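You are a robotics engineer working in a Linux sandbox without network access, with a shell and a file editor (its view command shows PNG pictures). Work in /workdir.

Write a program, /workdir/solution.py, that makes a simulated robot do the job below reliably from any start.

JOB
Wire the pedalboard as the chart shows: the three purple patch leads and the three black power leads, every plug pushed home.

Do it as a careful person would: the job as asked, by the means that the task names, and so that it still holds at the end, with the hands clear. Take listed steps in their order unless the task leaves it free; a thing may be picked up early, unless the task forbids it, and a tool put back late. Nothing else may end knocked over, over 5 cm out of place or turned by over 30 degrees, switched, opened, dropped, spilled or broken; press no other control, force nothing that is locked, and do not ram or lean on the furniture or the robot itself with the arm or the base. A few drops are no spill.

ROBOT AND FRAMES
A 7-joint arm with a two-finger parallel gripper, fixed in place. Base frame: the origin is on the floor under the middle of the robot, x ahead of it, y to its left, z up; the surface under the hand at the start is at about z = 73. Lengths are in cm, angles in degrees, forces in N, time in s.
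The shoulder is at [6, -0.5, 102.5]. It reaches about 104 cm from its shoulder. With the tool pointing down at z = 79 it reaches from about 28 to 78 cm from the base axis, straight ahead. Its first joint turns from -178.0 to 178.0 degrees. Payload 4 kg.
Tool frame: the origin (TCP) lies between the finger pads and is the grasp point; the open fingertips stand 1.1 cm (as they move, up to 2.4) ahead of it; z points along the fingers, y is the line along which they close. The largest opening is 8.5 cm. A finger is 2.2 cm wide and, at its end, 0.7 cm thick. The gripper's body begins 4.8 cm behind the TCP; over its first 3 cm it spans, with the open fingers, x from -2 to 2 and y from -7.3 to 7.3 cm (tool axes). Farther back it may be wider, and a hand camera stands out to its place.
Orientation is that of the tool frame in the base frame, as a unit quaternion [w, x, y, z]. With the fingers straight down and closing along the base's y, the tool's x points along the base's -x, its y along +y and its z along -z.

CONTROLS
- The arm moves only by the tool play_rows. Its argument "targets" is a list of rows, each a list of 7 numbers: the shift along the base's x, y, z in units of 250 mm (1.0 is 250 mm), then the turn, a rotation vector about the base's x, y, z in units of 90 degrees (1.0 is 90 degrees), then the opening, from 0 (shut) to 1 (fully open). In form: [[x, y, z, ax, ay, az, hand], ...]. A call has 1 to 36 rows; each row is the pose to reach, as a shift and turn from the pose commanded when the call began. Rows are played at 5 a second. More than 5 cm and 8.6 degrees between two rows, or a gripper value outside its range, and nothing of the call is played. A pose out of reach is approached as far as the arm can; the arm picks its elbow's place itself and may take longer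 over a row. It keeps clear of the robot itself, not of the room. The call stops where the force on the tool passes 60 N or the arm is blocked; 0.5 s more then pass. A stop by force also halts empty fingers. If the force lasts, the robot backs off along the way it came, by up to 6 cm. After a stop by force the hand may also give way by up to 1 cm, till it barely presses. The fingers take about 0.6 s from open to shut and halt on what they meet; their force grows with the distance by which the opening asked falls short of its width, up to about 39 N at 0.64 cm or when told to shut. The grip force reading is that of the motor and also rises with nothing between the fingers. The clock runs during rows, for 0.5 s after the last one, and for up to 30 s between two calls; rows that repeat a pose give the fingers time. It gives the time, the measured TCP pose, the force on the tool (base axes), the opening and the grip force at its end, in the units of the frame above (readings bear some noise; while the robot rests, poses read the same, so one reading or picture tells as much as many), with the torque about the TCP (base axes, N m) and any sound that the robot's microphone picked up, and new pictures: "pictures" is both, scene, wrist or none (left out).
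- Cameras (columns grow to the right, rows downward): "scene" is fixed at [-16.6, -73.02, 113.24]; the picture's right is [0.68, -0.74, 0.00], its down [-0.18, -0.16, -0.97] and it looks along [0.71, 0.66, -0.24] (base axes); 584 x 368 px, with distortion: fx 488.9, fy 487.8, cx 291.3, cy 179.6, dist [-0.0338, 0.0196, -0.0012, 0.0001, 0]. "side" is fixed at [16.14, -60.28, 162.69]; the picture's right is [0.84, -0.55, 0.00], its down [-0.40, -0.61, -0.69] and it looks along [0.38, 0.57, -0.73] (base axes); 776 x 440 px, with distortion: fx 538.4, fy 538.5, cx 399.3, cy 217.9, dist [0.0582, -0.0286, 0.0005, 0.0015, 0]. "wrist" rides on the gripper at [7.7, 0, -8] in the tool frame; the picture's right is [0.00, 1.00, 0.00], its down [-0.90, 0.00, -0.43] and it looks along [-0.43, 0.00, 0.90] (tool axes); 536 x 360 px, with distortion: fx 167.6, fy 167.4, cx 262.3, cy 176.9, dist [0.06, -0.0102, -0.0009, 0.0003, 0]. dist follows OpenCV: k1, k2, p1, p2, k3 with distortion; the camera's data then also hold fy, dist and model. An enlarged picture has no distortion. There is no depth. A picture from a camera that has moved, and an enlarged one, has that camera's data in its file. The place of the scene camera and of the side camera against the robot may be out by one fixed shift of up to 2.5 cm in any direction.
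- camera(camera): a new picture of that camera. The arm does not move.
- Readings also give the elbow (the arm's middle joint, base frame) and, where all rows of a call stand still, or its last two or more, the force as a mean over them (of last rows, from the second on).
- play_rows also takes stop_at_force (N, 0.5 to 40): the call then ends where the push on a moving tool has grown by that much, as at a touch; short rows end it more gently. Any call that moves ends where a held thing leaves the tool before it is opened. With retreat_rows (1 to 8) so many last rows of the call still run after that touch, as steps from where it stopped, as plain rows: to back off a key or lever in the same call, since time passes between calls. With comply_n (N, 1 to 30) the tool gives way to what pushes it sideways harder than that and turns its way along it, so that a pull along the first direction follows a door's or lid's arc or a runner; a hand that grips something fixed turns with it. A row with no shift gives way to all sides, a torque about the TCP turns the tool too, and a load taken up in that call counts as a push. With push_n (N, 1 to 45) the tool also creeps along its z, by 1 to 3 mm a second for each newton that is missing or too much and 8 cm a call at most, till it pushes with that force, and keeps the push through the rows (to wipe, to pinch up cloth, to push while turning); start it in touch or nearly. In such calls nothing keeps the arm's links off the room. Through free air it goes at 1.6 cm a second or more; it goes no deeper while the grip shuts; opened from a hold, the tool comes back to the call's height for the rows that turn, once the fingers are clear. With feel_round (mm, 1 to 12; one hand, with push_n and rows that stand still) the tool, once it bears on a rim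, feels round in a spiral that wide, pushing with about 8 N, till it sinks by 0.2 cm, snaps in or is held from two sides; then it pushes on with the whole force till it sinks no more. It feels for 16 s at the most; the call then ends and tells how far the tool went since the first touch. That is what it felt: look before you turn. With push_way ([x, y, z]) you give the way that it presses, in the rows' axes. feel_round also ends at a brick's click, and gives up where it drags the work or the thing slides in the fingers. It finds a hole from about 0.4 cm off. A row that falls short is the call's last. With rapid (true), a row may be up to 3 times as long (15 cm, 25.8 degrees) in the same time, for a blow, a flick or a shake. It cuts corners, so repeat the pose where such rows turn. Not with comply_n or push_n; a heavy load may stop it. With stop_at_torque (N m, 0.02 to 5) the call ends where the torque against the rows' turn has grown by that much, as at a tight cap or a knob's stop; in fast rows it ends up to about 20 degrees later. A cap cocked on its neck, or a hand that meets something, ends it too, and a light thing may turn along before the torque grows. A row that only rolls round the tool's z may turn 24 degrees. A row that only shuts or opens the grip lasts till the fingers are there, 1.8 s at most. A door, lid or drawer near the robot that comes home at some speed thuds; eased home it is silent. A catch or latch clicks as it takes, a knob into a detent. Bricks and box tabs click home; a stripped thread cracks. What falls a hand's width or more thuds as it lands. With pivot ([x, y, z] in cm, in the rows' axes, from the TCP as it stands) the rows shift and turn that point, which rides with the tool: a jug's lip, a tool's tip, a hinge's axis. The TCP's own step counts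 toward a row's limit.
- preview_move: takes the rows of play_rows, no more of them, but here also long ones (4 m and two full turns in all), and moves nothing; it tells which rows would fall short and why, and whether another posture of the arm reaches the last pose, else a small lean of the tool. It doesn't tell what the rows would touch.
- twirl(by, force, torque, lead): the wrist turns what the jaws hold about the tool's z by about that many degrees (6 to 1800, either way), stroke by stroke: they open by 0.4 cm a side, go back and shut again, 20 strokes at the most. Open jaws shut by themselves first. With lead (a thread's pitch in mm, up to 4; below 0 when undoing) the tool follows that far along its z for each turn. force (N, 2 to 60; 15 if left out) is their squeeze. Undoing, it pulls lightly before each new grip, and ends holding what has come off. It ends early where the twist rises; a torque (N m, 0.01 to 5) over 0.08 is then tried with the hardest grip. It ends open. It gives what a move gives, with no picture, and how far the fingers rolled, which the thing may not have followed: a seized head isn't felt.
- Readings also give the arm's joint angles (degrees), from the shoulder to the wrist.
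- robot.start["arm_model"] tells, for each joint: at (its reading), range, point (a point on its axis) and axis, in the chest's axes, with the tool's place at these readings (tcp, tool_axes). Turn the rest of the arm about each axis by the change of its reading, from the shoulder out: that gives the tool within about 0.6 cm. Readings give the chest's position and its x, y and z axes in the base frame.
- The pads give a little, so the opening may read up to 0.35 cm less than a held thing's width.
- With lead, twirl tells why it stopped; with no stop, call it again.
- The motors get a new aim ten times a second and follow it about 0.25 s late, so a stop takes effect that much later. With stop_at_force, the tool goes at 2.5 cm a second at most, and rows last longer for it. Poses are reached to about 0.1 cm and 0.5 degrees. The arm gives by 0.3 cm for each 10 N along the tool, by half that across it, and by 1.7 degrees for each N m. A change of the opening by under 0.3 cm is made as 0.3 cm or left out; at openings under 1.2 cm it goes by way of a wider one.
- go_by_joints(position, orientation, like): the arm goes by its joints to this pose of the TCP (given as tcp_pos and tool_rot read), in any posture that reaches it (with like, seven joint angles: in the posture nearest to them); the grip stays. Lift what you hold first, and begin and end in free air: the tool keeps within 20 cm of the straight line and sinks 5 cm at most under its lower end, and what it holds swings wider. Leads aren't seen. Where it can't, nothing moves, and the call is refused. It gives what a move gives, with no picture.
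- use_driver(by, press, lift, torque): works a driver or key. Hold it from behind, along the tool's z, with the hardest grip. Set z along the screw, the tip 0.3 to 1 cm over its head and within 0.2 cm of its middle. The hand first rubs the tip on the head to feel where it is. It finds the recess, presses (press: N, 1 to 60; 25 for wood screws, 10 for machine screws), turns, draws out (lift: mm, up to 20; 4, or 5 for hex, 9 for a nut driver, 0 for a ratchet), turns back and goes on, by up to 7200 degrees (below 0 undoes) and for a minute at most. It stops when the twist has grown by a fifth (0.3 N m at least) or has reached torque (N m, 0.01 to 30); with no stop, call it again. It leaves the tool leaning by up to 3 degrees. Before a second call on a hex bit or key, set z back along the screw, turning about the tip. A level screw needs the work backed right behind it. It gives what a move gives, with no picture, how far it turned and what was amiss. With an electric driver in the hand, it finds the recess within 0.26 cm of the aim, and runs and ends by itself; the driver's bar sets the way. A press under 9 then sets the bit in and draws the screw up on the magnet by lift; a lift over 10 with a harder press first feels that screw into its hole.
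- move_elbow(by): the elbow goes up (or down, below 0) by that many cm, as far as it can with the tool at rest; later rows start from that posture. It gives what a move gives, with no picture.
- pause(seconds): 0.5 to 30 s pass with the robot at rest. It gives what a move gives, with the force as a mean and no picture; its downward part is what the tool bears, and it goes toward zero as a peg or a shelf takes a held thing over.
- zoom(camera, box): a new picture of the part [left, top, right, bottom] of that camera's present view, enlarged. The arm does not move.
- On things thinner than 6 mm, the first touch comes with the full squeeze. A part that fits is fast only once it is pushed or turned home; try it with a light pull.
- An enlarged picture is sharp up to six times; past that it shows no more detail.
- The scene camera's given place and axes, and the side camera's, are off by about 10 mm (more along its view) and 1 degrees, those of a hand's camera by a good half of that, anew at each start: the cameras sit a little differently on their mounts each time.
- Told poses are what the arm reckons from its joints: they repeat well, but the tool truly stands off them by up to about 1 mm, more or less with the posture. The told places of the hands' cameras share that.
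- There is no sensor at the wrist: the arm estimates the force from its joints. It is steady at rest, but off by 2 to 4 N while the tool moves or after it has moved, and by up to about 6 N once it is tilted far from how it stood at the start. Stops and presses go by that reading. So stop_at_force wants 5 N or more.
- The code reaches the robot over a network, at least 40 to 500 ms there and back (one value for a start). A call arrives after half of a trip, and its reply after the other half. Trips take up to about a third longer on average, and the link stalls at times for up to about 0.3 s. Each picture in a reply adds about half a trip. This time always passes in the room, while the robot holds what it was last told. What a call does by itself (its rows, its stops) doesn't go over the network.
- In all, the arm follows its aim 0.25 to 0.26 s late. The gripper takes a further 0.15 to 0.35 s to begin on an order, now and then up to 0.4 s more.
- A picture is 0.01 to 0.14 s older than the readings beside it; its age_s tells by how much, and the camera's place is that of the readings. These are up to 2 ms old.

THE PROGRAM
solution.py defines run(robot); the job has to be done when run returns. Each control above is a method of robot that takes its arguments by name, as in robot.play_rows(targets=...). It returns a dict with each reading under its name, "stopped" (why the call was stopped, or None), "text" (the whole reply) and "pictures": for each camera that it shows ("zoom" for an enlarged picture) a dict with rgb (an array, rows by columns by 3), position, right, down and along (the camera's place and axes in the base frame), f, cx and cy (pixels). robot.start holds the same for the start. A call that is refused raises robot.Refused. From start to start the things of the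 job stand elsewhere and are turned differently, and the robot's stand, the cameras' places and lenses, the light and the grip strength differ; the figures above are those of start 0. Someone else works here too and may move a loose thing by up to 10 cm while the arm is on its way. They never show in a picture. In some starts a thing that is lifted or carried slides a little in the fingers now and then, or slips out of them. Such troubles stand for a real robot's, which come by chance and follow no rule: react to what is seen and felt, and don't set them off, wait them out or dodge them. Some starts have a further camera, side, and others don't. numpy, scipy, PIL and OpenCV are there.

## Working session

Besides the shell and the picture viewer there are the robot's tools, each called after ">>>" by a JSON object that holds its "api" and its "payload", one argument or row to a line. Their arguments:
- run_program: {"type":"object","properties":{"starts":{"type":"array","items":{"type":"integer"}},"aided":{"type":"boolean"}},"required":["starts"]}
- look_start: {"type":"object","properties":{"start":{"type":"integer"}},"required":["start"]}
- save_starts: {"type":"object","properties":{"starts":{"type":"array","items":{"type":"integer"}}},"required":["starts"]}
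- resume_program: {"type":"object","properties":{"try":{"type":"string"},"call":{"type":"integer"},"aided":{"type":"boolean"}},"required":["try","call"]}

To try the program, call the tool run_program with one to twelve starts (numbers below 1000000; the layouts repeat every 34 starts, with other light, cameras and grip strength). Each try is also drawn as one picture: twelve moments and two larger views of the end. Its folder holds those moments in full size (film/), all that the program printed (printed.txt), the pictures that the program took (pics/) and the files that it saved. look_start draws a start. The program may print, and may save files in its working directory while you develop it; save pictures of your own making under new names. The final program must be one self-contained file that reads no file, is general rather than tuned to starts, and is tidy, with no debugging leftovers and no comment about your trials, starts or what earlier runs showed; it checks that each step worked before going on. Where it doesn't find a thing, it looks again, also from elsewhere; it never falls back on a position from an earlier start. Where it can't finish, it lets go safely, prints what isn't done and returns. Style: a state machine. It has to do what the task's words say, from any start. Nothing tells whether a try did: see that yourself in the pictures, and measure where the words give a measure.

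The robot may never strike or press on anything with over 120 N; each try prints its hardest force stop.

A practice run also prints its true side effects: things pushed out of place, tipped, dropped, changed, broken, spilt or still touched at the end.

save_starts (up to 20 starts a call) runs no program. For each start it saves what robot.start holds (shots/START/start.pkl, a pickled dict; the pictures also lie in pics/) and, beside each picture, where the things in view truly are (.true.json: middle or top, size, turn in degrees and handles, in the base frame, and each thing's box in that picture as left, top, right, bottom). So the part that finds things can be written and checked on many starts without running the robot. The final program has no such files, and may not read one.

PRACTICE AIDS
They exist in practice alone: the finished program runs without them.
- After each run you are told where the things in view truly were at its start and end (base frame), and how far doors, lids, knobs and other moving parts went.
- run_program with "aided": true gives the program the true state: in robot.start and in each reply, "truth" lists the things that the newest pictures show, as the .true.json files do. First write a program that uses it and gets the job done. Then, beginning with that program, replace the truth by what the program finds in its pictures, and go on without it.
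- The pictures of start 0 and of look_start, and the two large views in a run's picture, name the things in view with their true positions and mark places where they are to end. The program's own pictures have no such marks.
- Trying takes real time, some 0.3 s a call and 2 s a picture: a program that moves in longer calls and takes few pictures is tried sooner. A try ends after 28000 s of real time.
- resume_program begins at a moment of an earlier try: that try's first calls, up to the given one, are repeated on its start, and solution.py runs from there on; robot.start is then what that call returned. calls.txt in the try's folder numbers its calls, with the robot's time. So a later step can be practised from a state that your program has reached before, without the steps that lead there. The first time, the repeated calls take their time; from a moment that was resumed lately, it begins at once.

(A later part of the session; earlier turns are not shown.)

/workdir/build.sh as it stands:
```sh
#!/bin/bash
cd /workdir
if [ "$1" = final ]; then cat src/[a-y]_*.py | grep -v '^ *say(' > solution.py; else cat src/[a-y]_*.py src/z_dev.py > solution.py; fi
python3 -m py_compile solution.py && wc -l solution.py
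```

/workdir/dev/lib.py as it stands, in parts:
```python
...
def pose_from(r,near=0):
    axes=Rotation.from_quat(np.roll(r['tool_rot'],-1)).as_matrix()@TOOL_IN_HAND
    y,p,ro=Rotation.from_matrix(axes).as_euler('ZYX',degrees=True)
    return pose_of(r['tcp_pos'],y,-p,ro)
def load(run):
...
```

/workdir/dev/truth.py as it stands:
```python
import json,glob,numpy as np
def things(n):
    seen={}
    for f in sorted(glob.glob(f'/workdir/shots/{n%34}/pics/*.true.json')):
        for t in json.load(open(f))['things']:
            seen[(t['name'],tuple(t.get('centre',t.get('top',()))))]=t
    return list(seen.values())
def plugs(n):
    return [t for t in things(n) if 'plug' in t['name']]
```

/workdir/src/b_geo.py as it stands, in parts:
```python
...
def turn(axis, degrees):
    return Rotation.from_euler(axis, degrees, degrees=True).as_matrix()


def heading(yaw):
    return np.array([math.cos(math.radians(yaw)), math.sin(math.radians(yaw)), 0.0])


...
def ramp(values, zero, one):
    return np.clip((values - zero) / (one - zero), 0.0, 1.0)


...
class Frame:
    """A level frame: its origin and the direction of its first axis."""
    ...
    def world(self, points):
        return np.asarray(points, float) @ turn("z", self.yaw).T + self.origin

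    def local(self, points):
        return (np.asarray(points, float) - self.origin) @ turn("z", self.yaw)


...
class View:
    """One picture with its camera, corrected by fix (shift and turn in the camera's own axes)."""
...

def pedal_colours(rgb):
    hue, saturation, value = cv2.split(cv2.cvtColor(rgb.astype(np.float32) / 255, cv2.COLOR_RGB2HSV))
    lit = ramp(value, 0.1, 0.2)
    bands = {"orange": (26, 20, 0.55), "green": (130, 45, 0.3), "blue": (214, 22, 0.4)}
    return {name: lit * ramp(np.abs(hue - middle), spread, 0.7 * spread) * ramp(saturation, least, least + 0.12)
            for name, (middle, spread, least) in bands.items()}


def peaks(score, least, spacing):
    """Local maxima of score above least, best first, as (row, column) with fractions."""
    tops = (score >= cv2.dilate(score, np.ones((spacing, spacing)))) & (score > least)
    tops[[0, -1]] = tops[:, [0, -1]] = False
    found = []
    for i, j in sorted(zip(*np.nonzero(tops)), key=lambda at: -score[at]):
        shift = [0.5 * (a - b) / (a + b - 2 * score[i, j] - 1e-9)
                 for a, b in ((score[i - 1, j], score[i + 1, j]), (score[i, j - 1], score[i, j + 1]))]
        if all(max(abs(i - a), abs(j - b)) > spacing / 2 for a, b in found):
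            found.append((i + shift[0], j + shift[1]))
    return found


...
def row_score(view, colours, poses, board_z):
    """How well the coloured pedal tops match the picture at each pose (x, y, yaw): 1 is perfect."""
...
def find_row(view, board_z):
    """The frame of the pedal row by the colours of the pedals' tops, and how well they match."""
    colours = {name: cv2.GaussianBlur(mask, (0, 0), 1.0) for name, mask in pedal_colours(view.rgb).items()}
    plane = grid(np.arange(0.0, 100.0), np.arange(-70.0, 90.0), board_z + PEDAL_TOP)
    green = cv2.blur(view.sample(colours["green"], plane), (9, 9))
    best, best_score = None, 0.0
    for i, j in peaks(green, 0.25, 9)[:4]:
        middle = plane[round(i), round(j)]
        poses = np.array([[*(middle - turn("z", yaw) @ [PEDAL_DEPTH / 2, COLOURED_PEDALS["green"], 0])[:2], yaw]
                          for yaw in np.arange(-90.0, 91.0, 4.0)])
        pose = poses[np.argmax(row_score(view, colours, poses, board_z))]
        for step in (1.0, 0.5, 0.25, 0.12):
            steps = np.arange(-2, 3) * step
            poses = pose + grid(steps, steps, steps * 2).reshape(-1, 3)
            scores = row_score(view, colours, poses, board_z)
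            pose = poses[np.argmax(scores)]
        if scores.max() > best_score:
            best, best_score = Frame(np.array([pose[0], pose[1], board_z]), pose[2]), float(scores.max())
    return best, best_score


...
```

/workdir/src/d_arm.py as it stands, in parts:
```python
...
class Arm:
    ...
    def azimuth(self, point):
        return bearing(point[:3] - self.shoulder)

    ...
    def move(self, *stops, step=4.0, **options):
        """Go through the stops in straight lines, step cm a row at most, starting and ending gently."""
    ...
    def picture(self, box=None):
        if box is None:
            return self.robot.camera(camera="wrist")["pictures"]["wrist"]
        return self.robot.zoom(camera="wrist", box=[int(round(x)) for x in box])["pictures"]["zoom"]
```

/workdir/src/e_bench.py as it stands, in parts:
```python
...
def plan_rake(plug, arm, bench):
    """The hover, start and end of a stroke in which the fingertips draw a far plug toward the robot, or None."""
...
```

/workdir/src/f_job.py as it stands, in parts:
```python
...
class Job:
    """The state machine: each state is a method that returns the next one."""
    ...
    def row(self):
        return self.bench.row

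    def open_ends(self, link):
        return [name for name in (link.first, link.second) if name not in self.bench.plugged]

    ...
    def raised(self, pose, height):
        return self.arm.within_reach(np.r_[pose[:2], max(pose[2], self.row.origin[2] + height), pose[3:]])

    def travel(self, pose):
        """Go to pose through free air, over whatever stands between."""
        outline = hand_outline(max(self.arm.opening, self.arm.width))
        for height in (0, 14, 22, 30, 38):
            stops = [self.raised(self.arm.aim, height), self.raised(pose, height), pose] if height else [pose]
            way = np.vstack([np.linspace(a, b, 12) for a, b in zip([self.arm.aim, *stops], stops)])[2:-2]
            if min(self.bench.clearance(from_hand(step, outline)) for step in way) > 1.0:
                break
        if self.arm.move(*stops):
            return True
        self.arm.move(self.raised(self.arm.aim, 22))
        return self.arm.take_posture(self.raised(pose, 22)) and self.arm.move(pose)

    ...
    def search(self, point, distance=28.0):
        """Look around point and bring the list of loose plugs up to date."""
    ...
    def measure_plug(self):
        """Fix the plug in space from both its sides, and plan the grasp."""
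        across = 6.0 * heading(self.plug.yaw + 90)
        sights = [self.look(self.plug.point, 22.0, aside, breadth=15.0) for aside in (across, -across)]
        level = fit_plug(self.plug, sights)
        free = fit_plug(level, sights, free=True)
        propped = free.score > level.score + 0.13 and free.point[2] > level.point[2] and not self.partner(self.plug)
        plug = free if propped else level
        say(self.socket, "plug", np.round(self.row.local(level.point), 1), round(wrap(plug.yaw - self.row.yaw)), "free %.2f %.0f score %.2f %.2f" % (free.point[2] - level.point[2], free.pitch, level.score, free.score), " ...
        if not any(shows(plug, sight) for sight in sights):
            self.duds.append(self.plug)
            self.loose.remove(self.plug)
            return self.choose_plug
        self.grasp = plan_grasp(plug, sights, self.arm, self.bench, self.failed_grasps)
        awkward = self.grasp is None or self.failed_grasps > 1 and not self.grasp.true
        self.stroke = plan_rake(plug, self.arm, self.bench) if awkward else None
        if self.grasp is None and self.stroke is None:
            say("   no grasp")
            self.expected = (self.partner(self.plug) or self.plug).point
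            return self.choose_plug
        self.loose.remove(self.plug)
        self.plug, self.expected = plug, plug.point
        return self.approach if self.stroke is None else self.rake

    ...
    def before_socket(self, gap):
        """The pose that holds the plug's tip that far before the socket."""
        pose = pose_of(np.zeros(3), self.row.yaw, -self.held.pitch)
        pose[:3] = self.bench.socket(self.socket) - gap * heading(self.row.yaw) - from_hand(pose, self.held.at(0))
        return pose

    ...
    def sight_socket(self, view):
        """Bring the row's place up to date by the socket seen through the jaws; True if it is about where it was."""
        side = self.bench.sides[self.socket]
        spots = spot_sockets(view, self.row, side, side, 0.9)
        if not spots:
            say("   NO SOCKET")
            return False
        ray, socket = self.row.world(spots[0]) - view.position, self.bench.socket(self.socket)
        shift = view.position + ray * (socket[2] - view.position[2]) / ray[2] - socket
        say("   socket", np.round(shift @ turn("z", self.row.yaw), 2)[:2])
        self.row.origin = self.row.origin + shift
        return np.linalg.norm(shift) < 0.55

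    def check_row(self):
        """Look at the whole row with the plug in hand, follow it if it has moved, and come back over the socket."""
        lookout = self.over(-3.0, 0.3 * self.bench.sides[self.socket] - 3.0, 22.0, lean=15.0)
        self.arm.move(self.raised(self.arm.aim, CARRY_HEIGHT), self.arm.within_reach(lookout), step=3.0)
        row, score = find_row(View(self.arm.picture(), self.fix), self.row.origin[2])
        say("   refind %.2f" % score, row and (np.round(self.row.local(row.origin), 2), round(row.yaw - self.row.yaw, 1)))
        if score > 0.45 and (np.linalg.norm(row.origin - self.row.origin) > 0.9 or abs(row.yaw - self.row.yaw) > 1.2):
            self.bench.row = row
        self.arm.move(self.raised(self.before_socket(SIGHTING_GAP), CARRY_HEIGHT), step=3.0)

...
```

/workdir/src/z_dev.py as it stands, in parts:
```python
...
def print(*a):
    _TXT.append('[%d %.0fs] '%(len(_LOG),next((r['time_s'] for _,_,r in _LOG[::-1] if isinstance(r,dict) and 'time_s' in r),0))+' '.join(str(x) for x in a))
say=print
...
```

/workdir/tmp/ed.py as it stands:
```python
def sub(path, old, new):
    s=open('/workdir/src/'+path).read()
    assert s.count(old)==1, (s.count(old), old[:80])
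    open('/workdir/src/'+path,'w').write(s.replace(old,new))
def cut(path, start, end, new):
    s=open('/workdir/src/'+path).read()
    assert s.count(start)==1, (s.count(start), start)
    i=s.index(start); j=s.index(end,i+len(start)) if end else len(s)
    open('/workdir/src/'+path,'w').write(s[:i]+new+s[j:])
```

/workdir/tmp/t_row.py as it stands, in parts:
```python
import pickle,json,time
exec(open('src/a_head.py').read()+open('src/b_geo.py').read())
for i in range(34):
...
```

>>> {"api": "run_program", "payload": {
  "starts": [22,56,25,26,2,21]
}}

```text
start 22: the program ran to its end; ended at 764 s after 440 calls; force stops 0; side effects: none; picture: runs/018_start22/film.png
truly, at the start (base frame, cm): purple patch lead middle [28.9, 75.2, 73.3]; purple jack plug middle [39.6, 72.6, 73.6], turned -115.0 degrees; purple jack plug middle [37.9, 68.8, 73.6], turned -115.0 degrees; purple patch lead middle [13.1, 53.9, 74.5]; purple jack plug middle [19.3, 63.0, 74.8], turned -45.0 degrees; purple jack plug middle [22.2, 60.0, 74.8], turned -45.0 degrees; purple patch lead middle [16.3, 36.5, 74.5]; purple jack plug middle [25.4, 30.4, 74.8], turned -135.0 degrees; purple jack plug middle [22.4, 27.4, 74.8], turned -135.0 degrees; black power lead middle [43.3, 9.6, 74.5]; black power plug middle [33.9, 16.0, 74.8], turned 45.0 degrees; black power plug middle [36.8, 19.0, 74.8], turned 45.0 degrees; black power lead middle [86.3, 27.0, 73.3]; black power plug middle [76.9, 33.5, 73.6], turned 45.0 degrees; black power plug middle [79.8, 36.5, 73.6], turned 45.0 degrees; black power lead middle [60.4, 7.8, 74.5]
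truly, at the end (base frame, cm): purple patch lead middle [18.0, 39.0, 76.5]; purple jack plug middle [23.6, 48.1, 78.5], turned -45.0 degrees; purple jack plug middle [27.1, 44.7, 78.5], turned -45.0 degrees; purple patch lead middle [40.9, 16.0, 76.7]; purple jack plug middle [46.9, 24.9, 78.5], turned -45.0 degrees; purple jack plug middle [50.0, 21.8, 78.5], turned -45.0 degrees; purple patch lead middle [30.2, 27.9, 76.4]; purple jack plug middle [31.5, 40.2, 78.5], turned -45.0 degrees; purple jack plug middle [42.5, 29.2, 78.5], turned -45.0 degrees; black power lead middle [31.7, 24.2, 76.4]; black power plug middle [34.3, 36.4, 78.5], turned -45.0 degrees; black power plug middle [44.2, 26.6, 78.5], turned -45.0 degrees; black power lead middle [26.3, 30.2, 77.1]; black power plug middle [38.7, 32.1, 78.5], turned -46.0 degrees; black power plug middle [28.8, 42.0, 78.5], turned -46.0 degrees; black power lead middle [37.4, 20.0, 76.6]
[441 764s] All six leads are plugged in.

start 56: the program ran to its end; ended at 913 s after 468 calls; force stops 0; side effects: none; picture: runs/018_start56/film.png
truly, at the start (base frame, cm): purple patch lead middle [28.9, 75.2, 73.3]; purple jack plug middle [39.6, 72.6, 73.6], turned -115.0 degrees; purple jack plug middle [37.9, 68.8, 73.6], turned -115.0 degrees; purple patch lead middle [13.1, 53.9, 74.5]; purple jack plug middle [19.3, 63.0, 74.8], turned -45.0 degrees; purple jack plug middle [22.2, 60.0, 74.8], turned -45.0 degrees; purple patch lead middle [16.3, 36.5, 74.5]; purple jack plug middle [25.4, 30.4, 74.8], turned -135.0 degrees; purple jack plug middle [22.4, 27.4, 74.8], turned -135.0 degrees; black power lead middle [43.3, 9.6, 74.5]; black power plug middle [33.9, 16.0, 74.8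], turned 45.0 degrees; black power plug middle [36.8, 19.0, 74.8], turned 45.0 degrees; black power lead middle [86.3, 27.0, 73.3]; black power plug middle [76.9, 33.5, 73.6], turned 45.0 degrees; black power plug middle [79.8, 36.5, 73.6], turned 45.0 degrees; black power lead middle [60.4, 7.8, 74.5]
truly, at the end (base frame, cm): purple patch lead middle [18.1, 39.0, 76.5]; purple jack plug middle [23.6, 48.1, 78.5], turned -45.0 degrees; purple jack plug middle [27.1, 44.7, 78.5], turned -45.0 degrees; purple patch lead middle [40.9, 16.1, 76.7]; purple jack plug middle [46.9, 24.9, 78.5], turned -45.0 degrees; purple jack plug middle [50.0, 21.7, 78.5], turned -45.0 degrees; purple patch lead middle [30.2, 27.9, 76.4]; purple jack plug middle [31.4, 40.2, 78.5], turned -45.0 degrees; purple jack plug middle [42.5, 29.2, 78.5], turned -45.0 degrees; black power lead middle [31.7, 24.3, 76.2]; black power plug middle [34.3, 36.5, 78.5], turned -45.0 degrees; black power plug middle [44.2, 26.6, 78.5], turned -46.0 degrees; black power lead middle [26.4, 29.5, 76.5]; black power plug middle [28.8, 42.0, 78.5], turned -45.0 degrees; black power plug middle [38.7, 32.1, 78.5], turned -45.0 degrees; black power lead middle [37.3, 20.0, 76.5]
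[469 913s] All six leads are plugged in.

start 25: the program ran to its end; ended at 737 s after 421 calls; force stops 0; side effects: none; picture: runs/018_start25/film.png
truly, at the start (base frame, cm): purple patch lead middle [33.2, 78.7, 73.3]; purple jack plug middle [43.9, 76.1, 73.6], turned -115.0 degrees; purple jack plug middle [42.1, 72.3, 73.6], turned -115.0 degrees; purple patch lead middle [17.5, 57.6, 74.5]; purple jack plug middle [23.8, 66.7, 74.8], turned -46.0 degrees; purple jack plug middle [26.7, 63.7, 74.8], turned -45.0 degrees; purple patch lead middle [20.5, 40.3, 74.5]; purple jack plug middle [29.6, 34.1, 74.8], turned -136.0 degrees; purple jack plug middle [26.6, 31.1, 74.8], turned -135.0 degrees; black power lead middle [47.3, 13.1, 74.5]; black power plug middle [37.9, 19.6, 74.8], turned 44.0 degrees; black power plug middle [40.9, 22.6, 74.8], turned 45.0 degrees; black power lead middle [91.5, 28.4, 73.3]; black power plug middle [80.1, 28.6, 73.6], turned 78.0 degrees; black power plug middle [81.0, 32.7, 73.6], turned 78.0 degrees; black power lead middle [64.4, 11.2, 74.5]
truly, at the end (base frame, cm): purple patch lead middle [24.8, 47.3, 76.9]; purple jack plug middle [28.0, 51.8, 78.5], turned 134.0 degrees; purple jack plug middle [31.3, 48.3, 78.5], turned -45.0 degrees; purple patch lead middle [44.9, 19.5, 76.8]; purple jack plug middle [51.1, 28.4, 78.5], turned -46.0 degrees; purple jack plug middle [54.1, 25.2, 78.5], turned -46.0 degrees; purple patch lead middle [34.4, 31.6, 76.4]; purple jack plug middle [35.8, 43.9, 78.5], turned -45.0 degrees; purple jack plug middle [46.7, 32.8, 78.5], turned -46.0 degrees; black power lead middle [35.9, 27.8, 76.3]; black power plug middle [38.6, 40.1, 78.5],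 turned -45.0 degrees; black power plug middle [48.4, 30.1, 78.5], turned -46.0 degrees; black power lead middle [30.3, 33.9, 77.0]; black power plug middle [33.1, 45.6, 78.5], turned -50.0 degrees; black power plug middle [42.9, 35.6, 78.5], turned 133.0 degrees; black power lead middle [41.4, 23.5, 76.6]
[422 737s] All six leads are plugged in.

start 26: the program ran to its end; ended at 644 s after 393 calls; force stops 0; side effects: none; picture: runs/018_start26/film.png
truly, at the start (base frame, cm): purple patch lead middle [66.3, 29.0, 73.3]; purple jack plug middle [68.6, 18.2, 73.6], turned -179.0 degrees; purple jack plug middle [64.4, 18.2, 73.6], turned -179.0 degrees; purple patch lead middle [43.0, 13.5, 74.5]; purple jack plug middle [53.8, 15.6, 74.8], turned -90.0 degrees; purple jack plug middle [53.8, 11.4, 74.8], turned -90.0 degrees; purple patch lead middle [33.0, -0.9, 74.5]; purple jack plug middle [35.1, -11.7, 74.8], turned 180.0 degrees; purple jack plug middle [30.9, -11.7, 74.8], turned -180.0 degrees; black power lead middle [33.0, -39.1, 74.5]; black power plug middle [30.9, -27.9, 74.8], turned 0.0 degrees; black power plug middle [35.1, -27.9, 74.8], turned 0.0 degrees; black power lead middle [63.4, -49.1, 73.3]; black power plug middle [64.1, -37.6, 73.6], turned -17.0 degrees; black power plug middle [68.1, -38.9, 73.6], turned -17.0 degrees; black power lead middle [43.8, -52.5, 74.5]
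truly, at the end (base frame, cm): purple patch lead middle [36.0, -0.6, 76.5]; purple jack plug middle [46.4, 2.0, 78.5], turned -90.0 degrees; purple jack plug middle [46.4, -2.9, 78.5], turned -90.0 degrees; purple patch lead middle [35.8, -32.8, 76.8]; purple jack plug middle [46.3, -30.9, 78.5], turned -90.0 degrees; purple jack plug middle [46.3, -35.3, 78.5], turned -90.0 degrees; purple patch lead middle [36.8, -16.9, 76.4]; purple jack plug middle [46.4, -9.1, 78.5], turned -90.0 degrees; purple jack plug middle [46.4, -24.7, 78.5], turned -90.0 degrees; black power lead middle [35.1, -20.6, 76.3]; black power plug middle [45.7, -13.8, 78.5], turned -90.0 degrees; black power plug middle [45.7, -27.8, 78.5], turned -91.0 degrees; black power lead middle [35.3, -14.0, 76.8]; black power plug middle [45.7, -6.0, 78.5], turned -84.0 degrees; black power plug middle [45.7, -20.0, 78.5], turned 82.0 degrees; black power lead middle [36.1, -27.6, 76.6]
[394 644s] All six leads are plugged in.

start 2: the program ran to its end; ended at 706 s after 388 calls; force stops 0; side effects: none; picture: runs/018_start2/film.png
truly, at the start (base frame, cm): purple patch lead middle [66.4, 33.3, 73.3]; purple jack plug middle [72.3, 24.1, 73.6], turned -159.0 degrees; purple jack plug middle [68.4, 22.5, 73.6], turned -159.0 degrees; purple patch lead middle [44.2, 21.2, 74.5]; purple jack plug middle [55.0, 23.4, 74.8], turned -90.0 degrees; purple jack plug middle [55.0, 19.2, 74.8], turned -90.0 degrees; purple patch lead middle [34.2, 6.7, 74.5]; purple jack plug middle [36.3, -4.1, 74.8], turned 180.0 degrees; purple jack plug middle [32.1, -4.1, 74.8], turned -180.0 degrees; black power lead middle [34.3, -31.4, 74.5]; black power plug middle [32.1, -20.2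, 74.8], turned 0.0 degrees; black power plug middle [36.3, -20.2, 74.8], turned 0.0 degrees; black power lead middle [77.7, -42.1, 73.3]; black power plug middle [71.0, -32.9, 73.6], turned 25.0 degrees; black power plug middle [74.8, -31.1, 73.6], turned 25.0 degrees; black power lead middle [45.1, -44.8, 74.5]
truly, at the end (base frame, cm): purple patch lead middle [37.2, 7.0, 76.5]; purple jack plug middle [47.5, 9.7, 78.5], turned -90.0 degrees; purple jack plug middle [47.6, 4.8, 78.5], turned -90.0 degrees; purple patch lead middle [37.1, -25.1, 76.7]; purple jack plug middle [47.6, -23.2, 78.5], turned -90.0 degrees; purple jack plug middle [47.6, -27.6, 78.5], turned -90.0 degrees; purple patch lead middle [38.0, -9.2, 76.4]; purple jack plug middle [47.6, -1.4, 78.5], turned -90.0 degrees; purple jack plug middle [47.6, -17.0, 78.5], turned -90.0 degrees; black power lead middle [36.3, -12.8, 76.3]; black power plug middle [46.9, -6.1, 78.5], turned -90.0 degrees; black power plug middle [46.9, -20.0, 78.5], turned -91.0 degrees; black power lead middle [36.6, -5.4, 77.0]; black power plug middle [46.9, 1.7, 78.4], turned 96.0 degrees; black power plug middle [46.9, -12.2, 78.5], turned 90.0 degrees; black power lead middle [37.3, -19.9, 76.5]
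[389 706s] All six leads are plugged in.

start 21: the program ran to its end; ended at 853 s after 486 calls; force stops 0; side effects: none; picture: runs/018_start21/film.png
truly, at the start (base frame, cm): purple patch lead middle [31.5, 80.6, 73.3]; purple jack plug middle [42.2, 78.2, 73.6], turned -114.0 degrees; purple jack plug middle [40.6, 74.3, 73.6], turned -114.0 degrees; purple patch lead middle [24.9, 56.3, 74.5]; purple jack plug middle [30.8, 65.6, 74.8], turned -43.0 degrees; purple jack plug middle [33.8, 62.7, 74.8], turned -43.0 degrees; purple patch lead middle [28.5, 39.1, 74.5]; purple jack plug middle [37.9, 33.2, 74.8], turned -133.0 degrees; purple jack plug middle [35.0, 30.1, 74.8], turned -133.0 degrees; black power lead middle [56.3, 12.9, 74.5]; black power plug middle [46.7, 19.1, 74.8], turned 47.0 degrees; black power plug middle [49.6, 22.1, 74.8], turned 47.0 degrees; black power lead middle [93.2, 26.5, 73.3]; black power plug middle [82.5, 30.5, 73.6], turned 59.0 degrees; black power plug middle [84.7, 34.1, 73.6], turned 59.0 degrees; black power lead middle [73.5, 11.6, 74.5]
truly, at the end (base frame, cm): purple patch lead middle [30.9, 41.8, 76.4]; purple jack plug middle [36.0, 51.2, 78.5], turned -43.0 degrees; purple jack plug middle [39.6, 47.9, 78.5], turned -43.0 degrees; purple patch lead middle [54.4, 19.5, 76.9]; purple jack plug middle [60.1, 28.8, 78.5], turned -43.0 degrees; purple jack plug middle [63.3, 25.7, 78.5], turned -43.0 degrees; purple patch lead middle [43.3, 31.3, 76.4]; purple jack plug middle [44.1, 43.6, 78.5], turned -43.0 degrees; purple jack plug middle [55.5, 33.0, 78.5], turned -43.0 degrees; black power lead middle [44.9, 27.5, 76.3]; black power plug middle [47.1, 39.9, 78.5],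 turned -43.0 degrees; black power plug middle [57.3, 30.4, 78.5], turned -44.0 degrees; black power lead middle [39.3, 32.9, 77.0]; black power plug middle [41.4, 45.2, 78.5], turned -43.0 degrees; black power plug middle [51.6, 35.7, 78.5], turned 137.0 degrees; black power lead middle [50.7, 23.4, 76.7]
[487 853s] All six leads are plugged in.
```

```bash
cd /workdir && python3 tmp/odd.py 018 | cut -c1-2000
```

```text
== 018_start2 c267 grasp False [ 0. -10. -7.] short -0.03 width 1.16 | c270 put down [ -1. -32. 1.] 54 back 11 | c296 in hand 0.35 d-0.09 y0.00 (1.0 1.1) 1.08
== 018_start21 c155 grasp False [ 0. 10. 0.] short 0.00 width 1.12 | c158 put down [ -5. -28. 1.] 0 back 11 | c236 in hand 0.12 d-0.23 y0.06 (0.8 1.0) 1.27 | c239 stop 1.19 15 | c240 MISS PHASER OUT | c247 MISS PHASER OUT | c254 stop 1.80 15 | c255 press 2.30 19 0 | c256 MISS PHASER OUT | c263 stop 1.98 15 | c300 !! ['row 6 (row 6: joint 4 at its end ; short by 0.2 cm and 5.0 degrees)' | c307 grasp False [ 35. -32. 0.] short 0.01 width 1.12 | c310 put down [ -4. -36. 1.] 62 back 11 | c315 !! ['row 10 (row 10: joint 4 at its end ; short by 0.4 cm and 3.0 degrees | c330 gripped 0.34 d-0.37 y-0.04 (0.8 0.6) 1.12 | c338 in hand 0.38 d-0.21 y0.04 (1.0 1.1) 1.07 | c342 MISS POWER 18V | c375 socket [ 0.61 -0.08] | c377 refind 0.67 (array([-1.67, 0.11, 0. ]), np.float64(3.7)) | c381 NO SOCKET | c386 MISS BOOST 18V | c390 NO SOCKET | c392 refind 0.65 (array([0.99, 0.2 , 0. ]), np.float64(-2.7)) | c396 socket [ 0.88 -0.39] | c411 !! ['row 7 (row 7: joint 4 at its end ; short by 0.4 cm and 7.0 degrees)' | c418 grasp False [-48. -32. 0.] short 0.01 width 1.32 | c421 put down [-1. 35. 1.] -74 back 11 | c449 stop 2.04 15 | c484 seat PHASER IN 0.26 -0.05 1.02 | c484 seat POWER 18V 0.28 -0.07 0.69 | c486 seat PHASER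 9V 0.34 -0.02 0.96 | c486 seat REVERB 12V 0.44 -0.06 0.97 | c486 seat PHASER OUT 0.31 -0.01 1.00 | c486 seat REVERB IN 0.36 0.02 1.00
== 018_start22 c86 in hand 0.09 d-0.14 y-0.04 (0.9 1.2) 1.27 | c222 stop 2.02 15 | c261 rake [-75. 32. 0.] [ 26. -31. 2.] | c274 POWER 18V plug [ 23.8 -31.1 -0.6] 105 free 0.08 -9 score 0.60 0.64 | c275 !! ['row 15 (row 15: joint 4 at its end ; short by 0.2 cm and 5.0 degrees | c282 grasp False [ 35. -10. 0.] short -0.00 width 2.2 | c293 POWER 18V plug [ 23.5 -31. -0.6] 128 free 0.12 -5 score 0.48 0.53 | c299 grasp False [ 20. -32. 0.] short 0.02 width 1.12 | c302 put down [ 0. -37. 1.] 73 back 11 | c374 grasp False [0. 0. 7.] short -0.12 width 1.32 | c377 put down [ 0. 29. 1.] -69 back 11 | c404 stop 2.07 15
== 018_start25 c261 !! ['row 12 (row 12: joint 4 at its end ; short by 0.2 cm and 4.0 degrees | c268 grasp False [ -0. -25. 0.] short -0.02 width 1.12 | c271 put down [ -1. -32. 1.] 79 back 11 | c288 gripped 0.43 d-0.33 y0.04 (0.7 0.6) 1.12 | c341 grasp False [48. 25. 0.] short -0.02 width 3.39 | c356 grasp False [48. 25. 0.] short -0.03 width 1.34 | c359 put down [ 2. 37. 1.] -22 back 11
== 018_start26 c269 grasp False [ 0. 0. -7.] short -0.00 width 1.15 | c272 put down [ 6. -32. 1.] 58 back 6 | c324 in hand 0.04 d0.17 y0.02 (1.0 1.1) 1.15
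== 018_start56 c258 rake [-75. 32. 0.] [ 26. -31. 2.] | c271 POWER 18V plug [ 23.6 -31.2 -0.6] 105 free 0.24 -9 score 0.57 0.63 | c272 !! ['row 15 (row 15: joint 4 at its end ; short by 0.2 cm and 5.0 degrees | c279 grasp False [ 35. -10. 0.] short -0.04 width 2.21 | c290 POWER 18V plug [ 23.4 -31.1 -0.6] 130 free 0.05 -6 score 0.41 0.45 | c298 POWER 18V plug [ 25.5 -31.2 -0.6] 141 free 0.00 -3 score 0.55 0.56 | c303 grasp False [-132. 25. 0.] short -0.07 width 0.24 | c314 rake [90. 20. 0.] [ 22. -26. 2.] | c326 POWER 18V plug [ 23.2 -25.2 -0.6] 156 free -0.04 -4 score 0.60 0.63 | c331 grasp False [-132. 10. 0.] short 0.07 width 1.12 | c334 put down [ 9. -37. 1.] -142 back 11 | c404 grasp False [0. 0. 7.] short 0.07 width 1.32 | c407 put down [-1. 29. 1.] -70 back 11
```

```bash
cd /workdir && python3 tmp/show.py 4 390 018_start21:236,251,338,375,377,381,392,396 018_start22:260,273 018_start56:289,325 && sed -n '/^\[36[0-9] /,/^\[40[0-9] /p' runs/018_start21/notes.txt | cut -c1-110; sed -n '/^\[23[0-9] /,/^\[27[0-9] /p' runs/018_start21/notes.txt | cut -c1-110
```

```text
[363 638s] BOOST 18V plug [-10.4  15.4   0.6] 75 free -0.08 -3 score 0.89 0.90 
[368 647s]    grasp True [0. 0. 0.] short 0.01 width 1.12
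[370 648s]    gripped -0.06 d-0.15 y-0.04 (1.0 0.9) 1.12
[375 659s]    in hand -0.03 d0.06 y0.04 (0.9 1.0) 1.12
[375 659s]    socket [ 0.61 -0.08]
[377 662s]    refind 0.67 (array([-1.67,  0.11,  0.  ]), np.float64(3.7))
[381 669s]    in hand -0.02 d0.05 y-0.02 (1.0 1.1) 1.12
[381 669s]    NO SOCKET
[383 672s]    stop 0.67 9
[384 674s]    press 1.50 0 -1 
[385 675s]    press 1.69 0 -1 
[386 676s]    MISS
[390 681s]    in hand -0.06 d0.07 y0.00 (1.0 1.0) 1.12
[390 681s]    NO SOCKET
[392 684s]    refind 0.65 (array([0.99, 0.2 , 0.  ]), np.float64(-2.7))
[396 691s]    in hand -0.01 d0.06 y0.04 (0.9 1.1) 1.12
[396 691s]    socket [ 0.88 -0.39]
[398 694s]    stop 0.06 9
[399 696s]    press 1.07 11 2 snap
[410 712s] BOOST IN plug [19.5 32.7 -0.5] -71 free 0.38 -2 score 0.99 1.01 
[411 715s] !! None ['out of reach, approached as far as the arm can: row 7 (row 7: joint 4 at its end (1 is at
[418 731s]    grasp False [-48. -32.   0.] short 0.01 width 1.32
[421 734s]    put down [-1. 35.  1.] -74 back 11
[432 757s] BOOST IN plug [-1.1 35.   0.7] -64 free 0.24 0 score 1.12 1.14 
[437 766s]    grasp True [0. 0. 0.] short -0.01 width 1.27
[439 767s]    gripped -0.01 d-0.01 y0.02 (0.9 1.2) 1.27
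[446 787s]    in hand 0.11 d0.01 y0.06 (1.0 1.1) 1.27
[446 787s]    socket [0.   0.03]
[448 791s]    stop 1.40 9
[449 793s]    stop 2.04 15
[450 795s]    press 3.08 10 7 snap
[460 810s] INPUT OUT plug [-14.1  23.9   0.7] 56 free 0.15 1 score 1.10 1.13 
[465 819s]    grasp True [0. 0. 0.] short -0.04 width 1.27
[467 820s]    gripped 0.02 d-0.07 y-0.04 (1.0 1.2) 1.27
[472 829s]    in hand 0.15 d-0.09 y0.04 (1.0 1.1) 1.27
[472 829s]    socket [ 0.03 -0.02]
[474 834s]    stop 1.89 9
[475 836s]    press 2.88 14 2 
[476 837s]    press 3.02 14 2 
[477 838s]    press 3.19 16 4 snap
[482 845s]    seat BOOST OUT 0.05 -0.02 1.00
[482 845s]    seat BOOST 18V 0.04 0.02 0.92
[482 845s]    seat BOOST IN -0.04 -0.03 1.00
[482 845s]    seat INPUT OUT -0.07 -0.02 1.01
[484 848s]    seat PHASER IN 0.26 -0.05 1.02
[484 848s]    seat POWER 9V 0.14 0.01 0.73
[484 848s]    seat POWER 12V 0.19 0.02 0.63
[484 848s]    seat POWER 18V 0.28 -0.07 0.69
[486 850s]    seat PHASER 9V 0.34 -0.02 0.96
[486 850s]    seat REVERB 12V 0.44 -0.06 0.97
[486 850s]    seat PHASER OUT 0.31 -0.01 1.00
[486 850s]    seat REVERB IN 0.36 0.02 1.00
[487 853s] All six leads are plugged in.
[236 417s]    in hand 0.12 d-0.23 y0.06 (0.8 1.0) 1.27
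[236 417s]    socket [ 0.05 -0.04]
[238 420s]    stop 1.00 9
[239 422s]    stop 1.19 15
[240 423s]    MISS
[244 428s]    in hand 0.07 d-0.08 y-0.02 (0.8 1.0) 1.27
[244 428s]    socket [-0.28  0.02]
[246 431s]    stop 0.12 9
[247 432s]    MISS
[251 436s]    in hand 0.09 d-0.09 y0.00 (0.8 1.1) 1.27
[251 436s]    socket [0.04 0.01]
[253 440s]    stop 1.48 9
[254 442s]    stop 1.80 15
[255 445s]    press 2.30 19 0 
[256 445s]    MISS
[260 450s]    in hand -0.05 d-0.02 y0.02 (1.0 1.1) 1.27
[260 450s]    socket [ 0.2  -0.05]
[262 454s]    stop 0.92 9
[263 456s]    stop 1.98 15
[264 458s]    press 3.12 11 7 snap
[273 471s] REVERB IN plug [-11.5 -29.3   0.7] -58 free 0.17 1 score 1.11 1.14 
```

View /workdir/tmp/show.png

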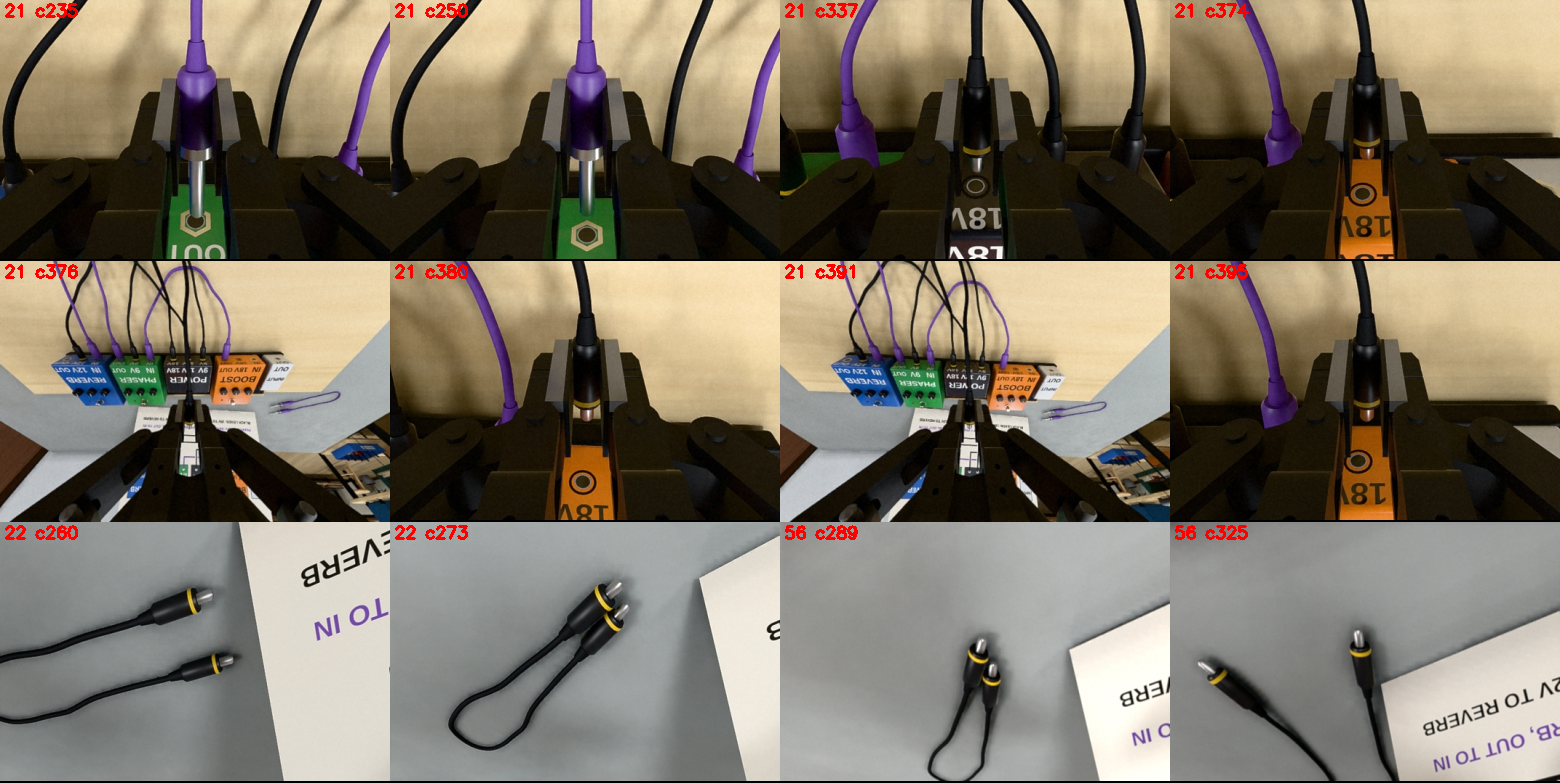

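```bash
cd /workdir && sed -n '/^\[33[0-9] /,/^\[35[0-9] /p' runs/018_start21/notes.txt | cut -c1-110; cat > tmp/t_refind.py <<'E'
import sys; sys.path.insert(0,'dev')
from lib import *
import re,glob
for d in sorted(glob.glob('runs/01[4-9]_start*')):
    t=open(d+'/notes.txt').read()
    if 'refind' not in t: continue
    L,S,P,_=load(d[5:]); m=re.search(r'row \[(.*?)\] (\S+)',t); row=Frame(np.array(m.group(1).split(),float),float(m.group(2)))
    for c in re.findall(r'\[(\d+) \d+s\] +refind',t)[:3]:
        p=[q for q in P if q['i']<=int(c)][-1]; v=p['view']; r,s=find_row(v,row.origin[2])
        col={n:cv2.GaussianBlur(k,(0,0),1.0) for n,k in pedal_colours(v.rgb).items()}
        offs=[(0,0),(1,0),(-1,0),(0,1),(2,0),(-2,0),(0,2),(4,0),(-4,0)]
        print(d[5:],c,'%.2f'%s,row.local(r.origin)[:2],round(r.yaw-row.yaw,1),row_score(v,col,np.array([[*row.world([a,b,0])[:2],row.yaw] for a,b in offs]),row.origin[2]))
E
python3 tmp/t_refind.py
```

```text
[330 578s]    gripped 0.34 d-0.37 y-0.04 (0.8 0.6) 1.12
[338 604s]    in hand 0.38 d-0.21 y0.04 (1.0 1.1) 1.07
[338 604s]    socket [ 0.01 -0.01]
[340 607s]    stop 0.24 9
[341 609s]    press 0.72 17 8 
[342 610s]    MISS
[346 614s]    in hand 0.02 d-0.04 y0.02 (1.0 1.1) 1.07
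[346 614s]    socket [0.   0.01]
[348 618s]    stop 0.12 9
[349 620s]    press 0.92 10 4 
[350 621s]    press 1.18 9 -3 
014_start9 82 0.73 [-0.56  0.24] 0.5 [0.69 0.57 0.65 0.59 0.51 0.52 0.52 0.4  0.37]
014_start9 87 0.73 [-0.56  0.24] 0.5 [0.68 0.57 0.66 0.59 0.5  0.53 0.52 0.4  0.37]
014_start9 92 0.73 [-0.62  0.26] 0.7 [0.68 0.56 0.65 0.6  0.5  0.52 0.52 0.4  0.37]
015_start9 152 0.75 [-0.35  0.18] 0.3 [0.71 0.6  0.67 0.57 0.52 0.53 0.52 0.41 0.4 ]
015_start9 166 0.75 [-0.44  0.08] 0.6 [0.71 0.6  0.68 0.57 0.52 0.54 0.51 0.42 0.41]
015_start9 210 0.74 [-0.35  0.18] 0.3 [0.71 0.59 0.67 0.57 0.52 0.53 0.52 0.42 0.4 ]
018_start21 377 0.67 [-0.92  0.01] 3.8 [0.6  0.57 0.52 0.56 0.48 0.44 0.49 0.29 0.39]
018_start21 392 0.65 [0.06 0.28] 1.0 [0.58 0.56 0.5  0.53 0.46 0.45 0.48 0.28 0.41]
```

```bash
cd /workdir && grep -E "row|socket" runs/018_start21/notes.txt | tr '\n' ' ' | sed 's/  */ /g'; echo; grep -A6 '^\[349 ' runs/018_start21/notes.txt; cat > tmp/t21.py <<'E'
import sys; sys.path.insert(0,'dev')
from lib import *
import re
t=open('runs/018_start21/notes.txt').read(); m=re.search(r'row \[(.*?)\] (\S+)',t); row=Frame(np.array(m.group(1).split(),float),float(m.group(2)))
print(row.local([(36.0,51.2,78.5),(39.6,47.9,78.5),(60.1,28.8,78.5),(63.3,25.7,78.5),(44.1,43.6,78.5),(55.5,33,78.5),(47.1,39.9,78.5),(57.3,30.4,78.5),(41.4,45.2,78.5),(51.6,35.7,78.5)]))
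L=pickle.load(open('runs/018_start21/log.pkl','rb'))
for i in list(range(346,356))+[371,372,373]:
    r=L[i][2]
    if 'tcp_pos' in r: print(i,L[i][0],row.local(r['tcp_pos']),pose_from(r)[3:]-[row.yaw,0,0],np.array(r['force'])@turn('z',row.yaw),r['grip_width'],r.get('heard'))
E
python3 tmp/t21.py
```

```text
[24 49s] row [49.44 37.94 74.15] 46.5 [8.0e-03 3.1e+01] [61 118s] socket [ 0. -0.01] [86 159s] socket [ 0.01 -0. ] [112 209s] socket [0.05 0.01] [137 248s] socket [0.03 0. ] [183 325s] socket [0. 0.] [208 364s] socket [0.04 0.03] [236 417s] socket [ 0.05 -0.04] [244 428s] socket [-0.28 0.02] [251 436s] socket [0.04 0.01] [260 450s] socket [ 0.2 -0.05] [285 490s] socket [-0.01 0.01] [300 516s] !! None ['out of reach, approached as far as the arm can: row 6 (row 6: joint 4 at its end (1 is at the shoulder); short by 0.2 cm and 5.0 degrees)'] [20.9, 80.0, -39.4, 3.8, -149.9, -69.5, 18.7] [315 554s] !! None ['out of reach, approached as far as the arm can: row 10 (row 10: joint 4 at its end (1 is at the shoulder); short by 0.4 cm and 3.0 degrees)'] [14.9, 77.9, -86.0, 1.5, -81.5, -110.1, 57.4] [338 604s] socket [ 0.01 -0.01] [346 614s] socket [0. 0.01] [375 659s] socket [ 0.61 -0.08] [396 691s] socket [ 0.88 -0.39] [411 715s] !! None ['out of reach, approached as far as the arm can: row 7 (row 7: joint 4 at its end (1 is at the shoulder); short by 0.4 cm and 7.0 degrees)'] [66.7, 77.5, -30.3, 2.6, -145.9, -90.7, -23.1] [446 787s] socket [0. 0.03] [472 829s] socket [ 0.03 -0.02] 
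[349 620s]    press 0.92 10 4 
[350 621s]    press 1.18 9 -3 
[351 622s]    press 1.28 13 -2 
[352 623s]    press 1.35 15 -1 
[353 624s]    press 1.69 12 -2 snap
[363 638s] BOOST 18V plug [-10.4  15.4   0.6] 75 free -0.08 -3 score 0.89 0.90 
[368 647s]    grasp True [0. 0. 0.] short 0.01 width 1.12
[[  0.37  18.88   4.35]
 [  0.45  13.99   4.35]
 [  0.71 -14.02   4.35]
 [  0.66 -18.48   4.35]
 [  0.43   7.77   4.35]
 [  0.59  -7.8    4.35]
 [ -0.19   3.05   4.35]
 [ -0.06 -10.89   4.35]
 [ -0.27  10.83   4.35]
 [ -0.14  -3.11   4.35]]
346 play_rows [-3.28 -3.17  6.21] [ 0.06 -3.34  0.07] [-0.02 -3.32 -0.3 ] 1.07 None
347 play_rows [-2.51 -3.17  6.31] [ 0.06 -3.9  -0.07] [-0.17 -1.27 -1.7 ] 1.07 None
348 play_rows [-1.71 -3.26  5.86] [ 0.06 -4.77 -0.07] [-9.84 -2.85  3.3 ] 1.07 None
349 play_rows [-1.44 -3.26  5.9 ] [ 0.06 -4.41 -0.1 ] [-8.81 -1.61 -3.1 ] 1.07 None
350 play_rows [-1.34 -3.25  5.92] [ 0.06 -4.56 -0.16] [-12.57  -1.86  -2.4 ] 1.07 None
351 play_rows [-1.27 -3.25  5.93] [ 0.06 -4.66 -0.11] [-15.33  -1.86  -1.2 ] 1.07 None
352 play_rows [-0.93 -3.24  5.95] [ 0.06 -4.66 -0.11] [-12.07  -1.81  -2.3 ] 1.07 snap
353 play_rows [-0.95 -3.24  5.93] [ 0.06 -4.   -0.02] [-2.37 -4.04 -7.5 ] 1.07 None
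354 play_rows [-0.95 -3.23  5.94] [ 0.06 -4.2  -0.19] [-0.99 -2.73 -0.3 ] 1.75 None
355 play_rows [-0.79 -3.16 13.53] [ 0.06 -3.43 -0.15] [ 0.35 -2.7  -0.3 ] 1.75 None
371 play_rows [-4.11 10.85 11.45] [-0.34  0.11 -0.04] [-1.42 -0.39 -1.6 ] 1.12 None
372 play_rows [-4.05 10.92  6.28] [ 0.42 -0.05 -0.11] [-0.9  -1.82  0.9 ] 1.12 None
373 pause [-4.04 10.92  6.3 ] [ 0.42  0.06 -0.15] [-0.75 -1.82  0.8 ] 1.12 None
```

```bash
cd /workdir && python3 - <<'E'
import sys; sys.path.insert(0,'tmp')
from ed import *
sub('f_job.py','''        """Bring the row's place up to date by the socket seen through the jaws; True if it is about where it was."""''','''        """Bring the row's place up to date by the socket seen through the jaws; False if it is not seen."""''')
sub('f_job.py','''        return np.linalg.norm(shift) < 0.55
''','''        return True
''')
cut('f_job.py','''        row, score = find_row(View(self.arm.picture(), self.fix), self.row.origin[2])
        say("   refind''','''            self.bench.row = row
        self.arm.move(self.raised(self.before''','''        view = View(self.arm.picture(), self.fix)
        row, score = find_row(view, self.row.origin[2])
        unmoved = row_score(view, pedal_colours(view.rgb), np.array([[*self.row.origin[:2], self.row.yaw]]), self.row.origin[2])
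        say("   refind %.2f %.2f" % (score, unmoved[0]), row and (np.round(self.row.local(row.origin), 2), round(row.yaw - self.row.yaw, 1)))
        if score > max(0.45, unmoved[0] + 0.12):
''')
cut('b_geo.py','''def pedal_colours(rgb):''','''def peaks(''','''def pedal_colours(rgb):
    """How orange, green and blue each pixel is."""
    hue, saturation, value = cv2.split(cv2.cvtColor(rgb.astype(np.float32) / 255, cv2.COLOR_RGB2HSV))
    lit = ramp(value, 0.1, 0.2)
    bands = {"orange": (26, 20, 0.55), "green": (130, 45, 0.3), "blue": (214, 22, 0.4)}
    masks = {name: lit * ramp(np.abs(hue - middle), spread, 0.7 * spread) * ramp(saturation, least, least + 0.12)
             for name, (middle, spread, least) in bands.items()}
    return {name: cv2.GaussianBlur(mask, (0, 0), 1.0) for name, mask in masks.items()}


''')
sub('b_geo.py','''    colours = {name: cv2.GaussianBlur(mask, (0, 0), 1.0) for name, mask in pedal_colours(view.rgb).items()}
''','''    colours = pedal_colours(view.rgb)
''')
cut('f_job.py','''        awkward = self.grasp is None''','''        self.loose.remove(self.plug)
        self.plug, self.expected = plug''','''        awkward = self.grasp is None or self.failed_grasps > 1 and not self.grasp.true
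        partner = self.partner(self.plug)
        in_front = partner is not None and (partner.point - plug.point) @ heading(self.arm.azimuth(plug.point)) < -2.0
        self.stroke = plan_rake(plug, self.arm, self.bench) if awkward and not in_front else None
        if self.grasp is None and self.stroke is None or awkward and in_front:
            say("   no grasp")
            self.expected = (partner or plug).point
            return self.choose_plug
''')
E
./build.sh; sed -n '/def measure_plug/,/def approach/p' src/f_job.py
```

```text
1504 solution.py
    def measure_plug(self):
        """Fix the plug in space from both its sides, and plan the grasp."""
        across = 6.0 * heading(self.plug.yaw + 90)
        sights = [self.look(self.plug.point, 22.0, aside, breadth=15.0) for aside in (across, -across)]
        level = fit_plug(self.plug, sights)
        free = fit_plug(level, sights, free=True)
        propped = free.score > level.score + 0.13 and free.point[2] > level.point[2] and not self.partner(self.plug)
        plug = free if propped else level
        say(self.socket, "plug", np.round(self.row.local(level.point), 1), round(wrap(plug.yaw - self.row.yaw)), "free %.2f %.0f score %.2f %.2f" % (free.point[2] - level.point[2], free.pitch, level.score, free.score), "PROPPED" * (plug is free))
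        if not any(shows(plug, sight) for sight in sights):
            self.duds.append(self.plug)
            self.loose.remove(self.plug)
            return self.choose_plug
        self.grasp = plan_grasp(plug, sights, self.arm, self.bench, self.failed_grasps)
        awkward = self.grasp is None or self.failed_grasps > 1 and not self.grasp.true
        partner = self.partner(self.plug)
        in_front = partner is not None and (partner.point - plug.point) @ heading(self.arm.azimuth(plug.point)) < -2.0
        self.stroke = plan_rake(plug, self.arm, self.bench) if awkward and not in_front else None
        if self.grasp is None and self.stroke is None or awkward and in_front:
            say("   no grasp")
            self.expected = (partner or plug).point
            return self.choose_plug
        self.loose.remove(self.plug)
        self.plug, self.expected = plug, plug.point
        return self.approach if self.stroke is None else self.rake

    def rake(self):
        """Draw a plug that the jaws cannot take where it lies nearer with the fingertips."""
        arm, (hover, start, end) = self.arm, self.stroke
        say("   rake", np.round(start[3:] - [self.plug.yaw, 0, 0]), np.round(self.row.local(end[:3])))
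        arm.opening = RAKE_OPENING
        if self.travel(hover):
            if arm.move(start, step=0.5, stop_at_force=12):
                arm.move(end, step=0.5, stop_at_force=15)
                self.expected, self.failed_grasps = self.plug.point + (arm.pose - start)[:3], 0
            arm.move(arm.shifted((hover - start)[:3] * [-0.2, -0.2, 1.3]))
        return self.choose_plug

    def approach(self):
```

```bash
cd /workdir && python3 - <<'E'
import sys; sys.path.insert(0,'tmp')
from ed import *
sub('f_job.py','''        in_front = partner is not None and (partner.point - plug.point) @ heading(self.arm.azimuth(plug.point)) < -2.0
''','''        in_front = (partner is not None and self.link.tries < 5
                    and (partner.point - plug.point) @ heading(self.arm.azimuth(plug.point)) < -2.0)
''')
E
cat > tmp/hook.py <<'E'

# ---- fault hook (dev only)
import sys as _sys
_PLAN={}   # start x -> list of faults
def _state():
    f=_sys._getframe(); names=[]
    while f: names.append(f.f_code.co_name); f=f.f_back
    return names
_old_init=Job.__init__
def _init(job,robot):
    _old_init(job,robot); faults=list(_PLAN[round(robot.start['tcp_pos'][0],1)]); raw=robot.play_rows; count={}
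    def play_rows(**k):
        names=_state()
        for f in faults:
            kind,state,socket,nth,share=f
            if kind=='short' or state not in names or job.link is None or not job.open_ends(job.link) or job.socket!=socket or len(k['targets'])<5: continue
            count[f]=count.get(f,0)+1
            if count[f]<nth: continue
            faults.remove(f); print('FAULT',f)
            if kind=='refuse': raise robot.Refused('test')
            rows=k['targets'][:max(1,int(share*len(k['targets'])))]
            raw(targets=rows); raw(targets=[[0,0,0,0,0,0,0.6]]*6); r=raw(targets=[[0,0,0,0,0,0,0.0]]*4)
            return dict(r,stopped='the held thing left the tool')
        return raw(**k)
    robot.play_rows=play_rows
    push=job.push_home
    def push_home(up):
        f=next((f for f in faults if f[0]=='short' and f[2]==job.socket),None)
        if f is None: return push(up)
        faults.remove(f); print('FAULT',f); ahead=np.r_[heading(job.row.yaw),0,0,0]; face=job.before_socket(0.0)
        job.arm.move(face-0.6*ahead); job.arm.move(face+f[4]*ahead,step=0.25); return True,0
    job.push_home=push_home
Job.__init__=_init
_LIMIT=1700
E
python3 - <<'E'
import pickle
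X={n:round(pickle.load(open('/workdir/runs/016_start%d/log.pkl'%n,'rb'))[0][2]['tcp_pos'][0],1) for n in (23,24,26,27,28,30,31,33)}
print(X)
P={X[24]:[('drop','lay_out','PHASER IN',1,0.5),('drop','bring','PHASER 9V',1,0.7)],
   X[26]:[('drop','lay_out','POWER 9V',2,0.1),('drop','bring','REVERB IN',1,0.9)],
   X[28]:[('drop','lay_out','PHASER OUT',2,0.7),('drop','put_down','POWER 18V',2,0.3)],
   X[30]:[('short','','BOOST OUT',0,1.7),('short','','REVERB 12V',0,0.35)],
   X[33]:[('refuse','bring','BOOST OUT',1,0),('refuse','measure_plug','POWER 9V',1,0),('short','','INPUT OUT',0,0.0),('drop','line_up','BOOST 18V',1,0.5)],
   X[23]:[('drop','lay_out','POWER 18V',1,0.9),('drop','put_down','BOOST IN',2,0.4)],
   X[27]:[('drop','lay_out','POWER 12V',2,0.9),('drop','grip','PHASER OUT',3,0.9),('drop','bring','BOOST OUT',1,0.95)],
   X[31]:[('drop','lay_out','BOOST IN',2,0.6),('drop','bring','BOOST 18V',1,0.6)]}
open('/workdir/tmp/plan.py','w').write('_PLAN.update(%r)\n'%P)
E
./build.sh; cat tmp/hook.py tmp/plan.py >> solution.py; python3 -m py_compile solution.py
```

```text
{23: 13.0, 24: 41.4, 26: 44.7, 27: 45.2, 28: 46.0, 30: 45.3, 31: 34.5, 33: 38.5}
1505 solution.py
```

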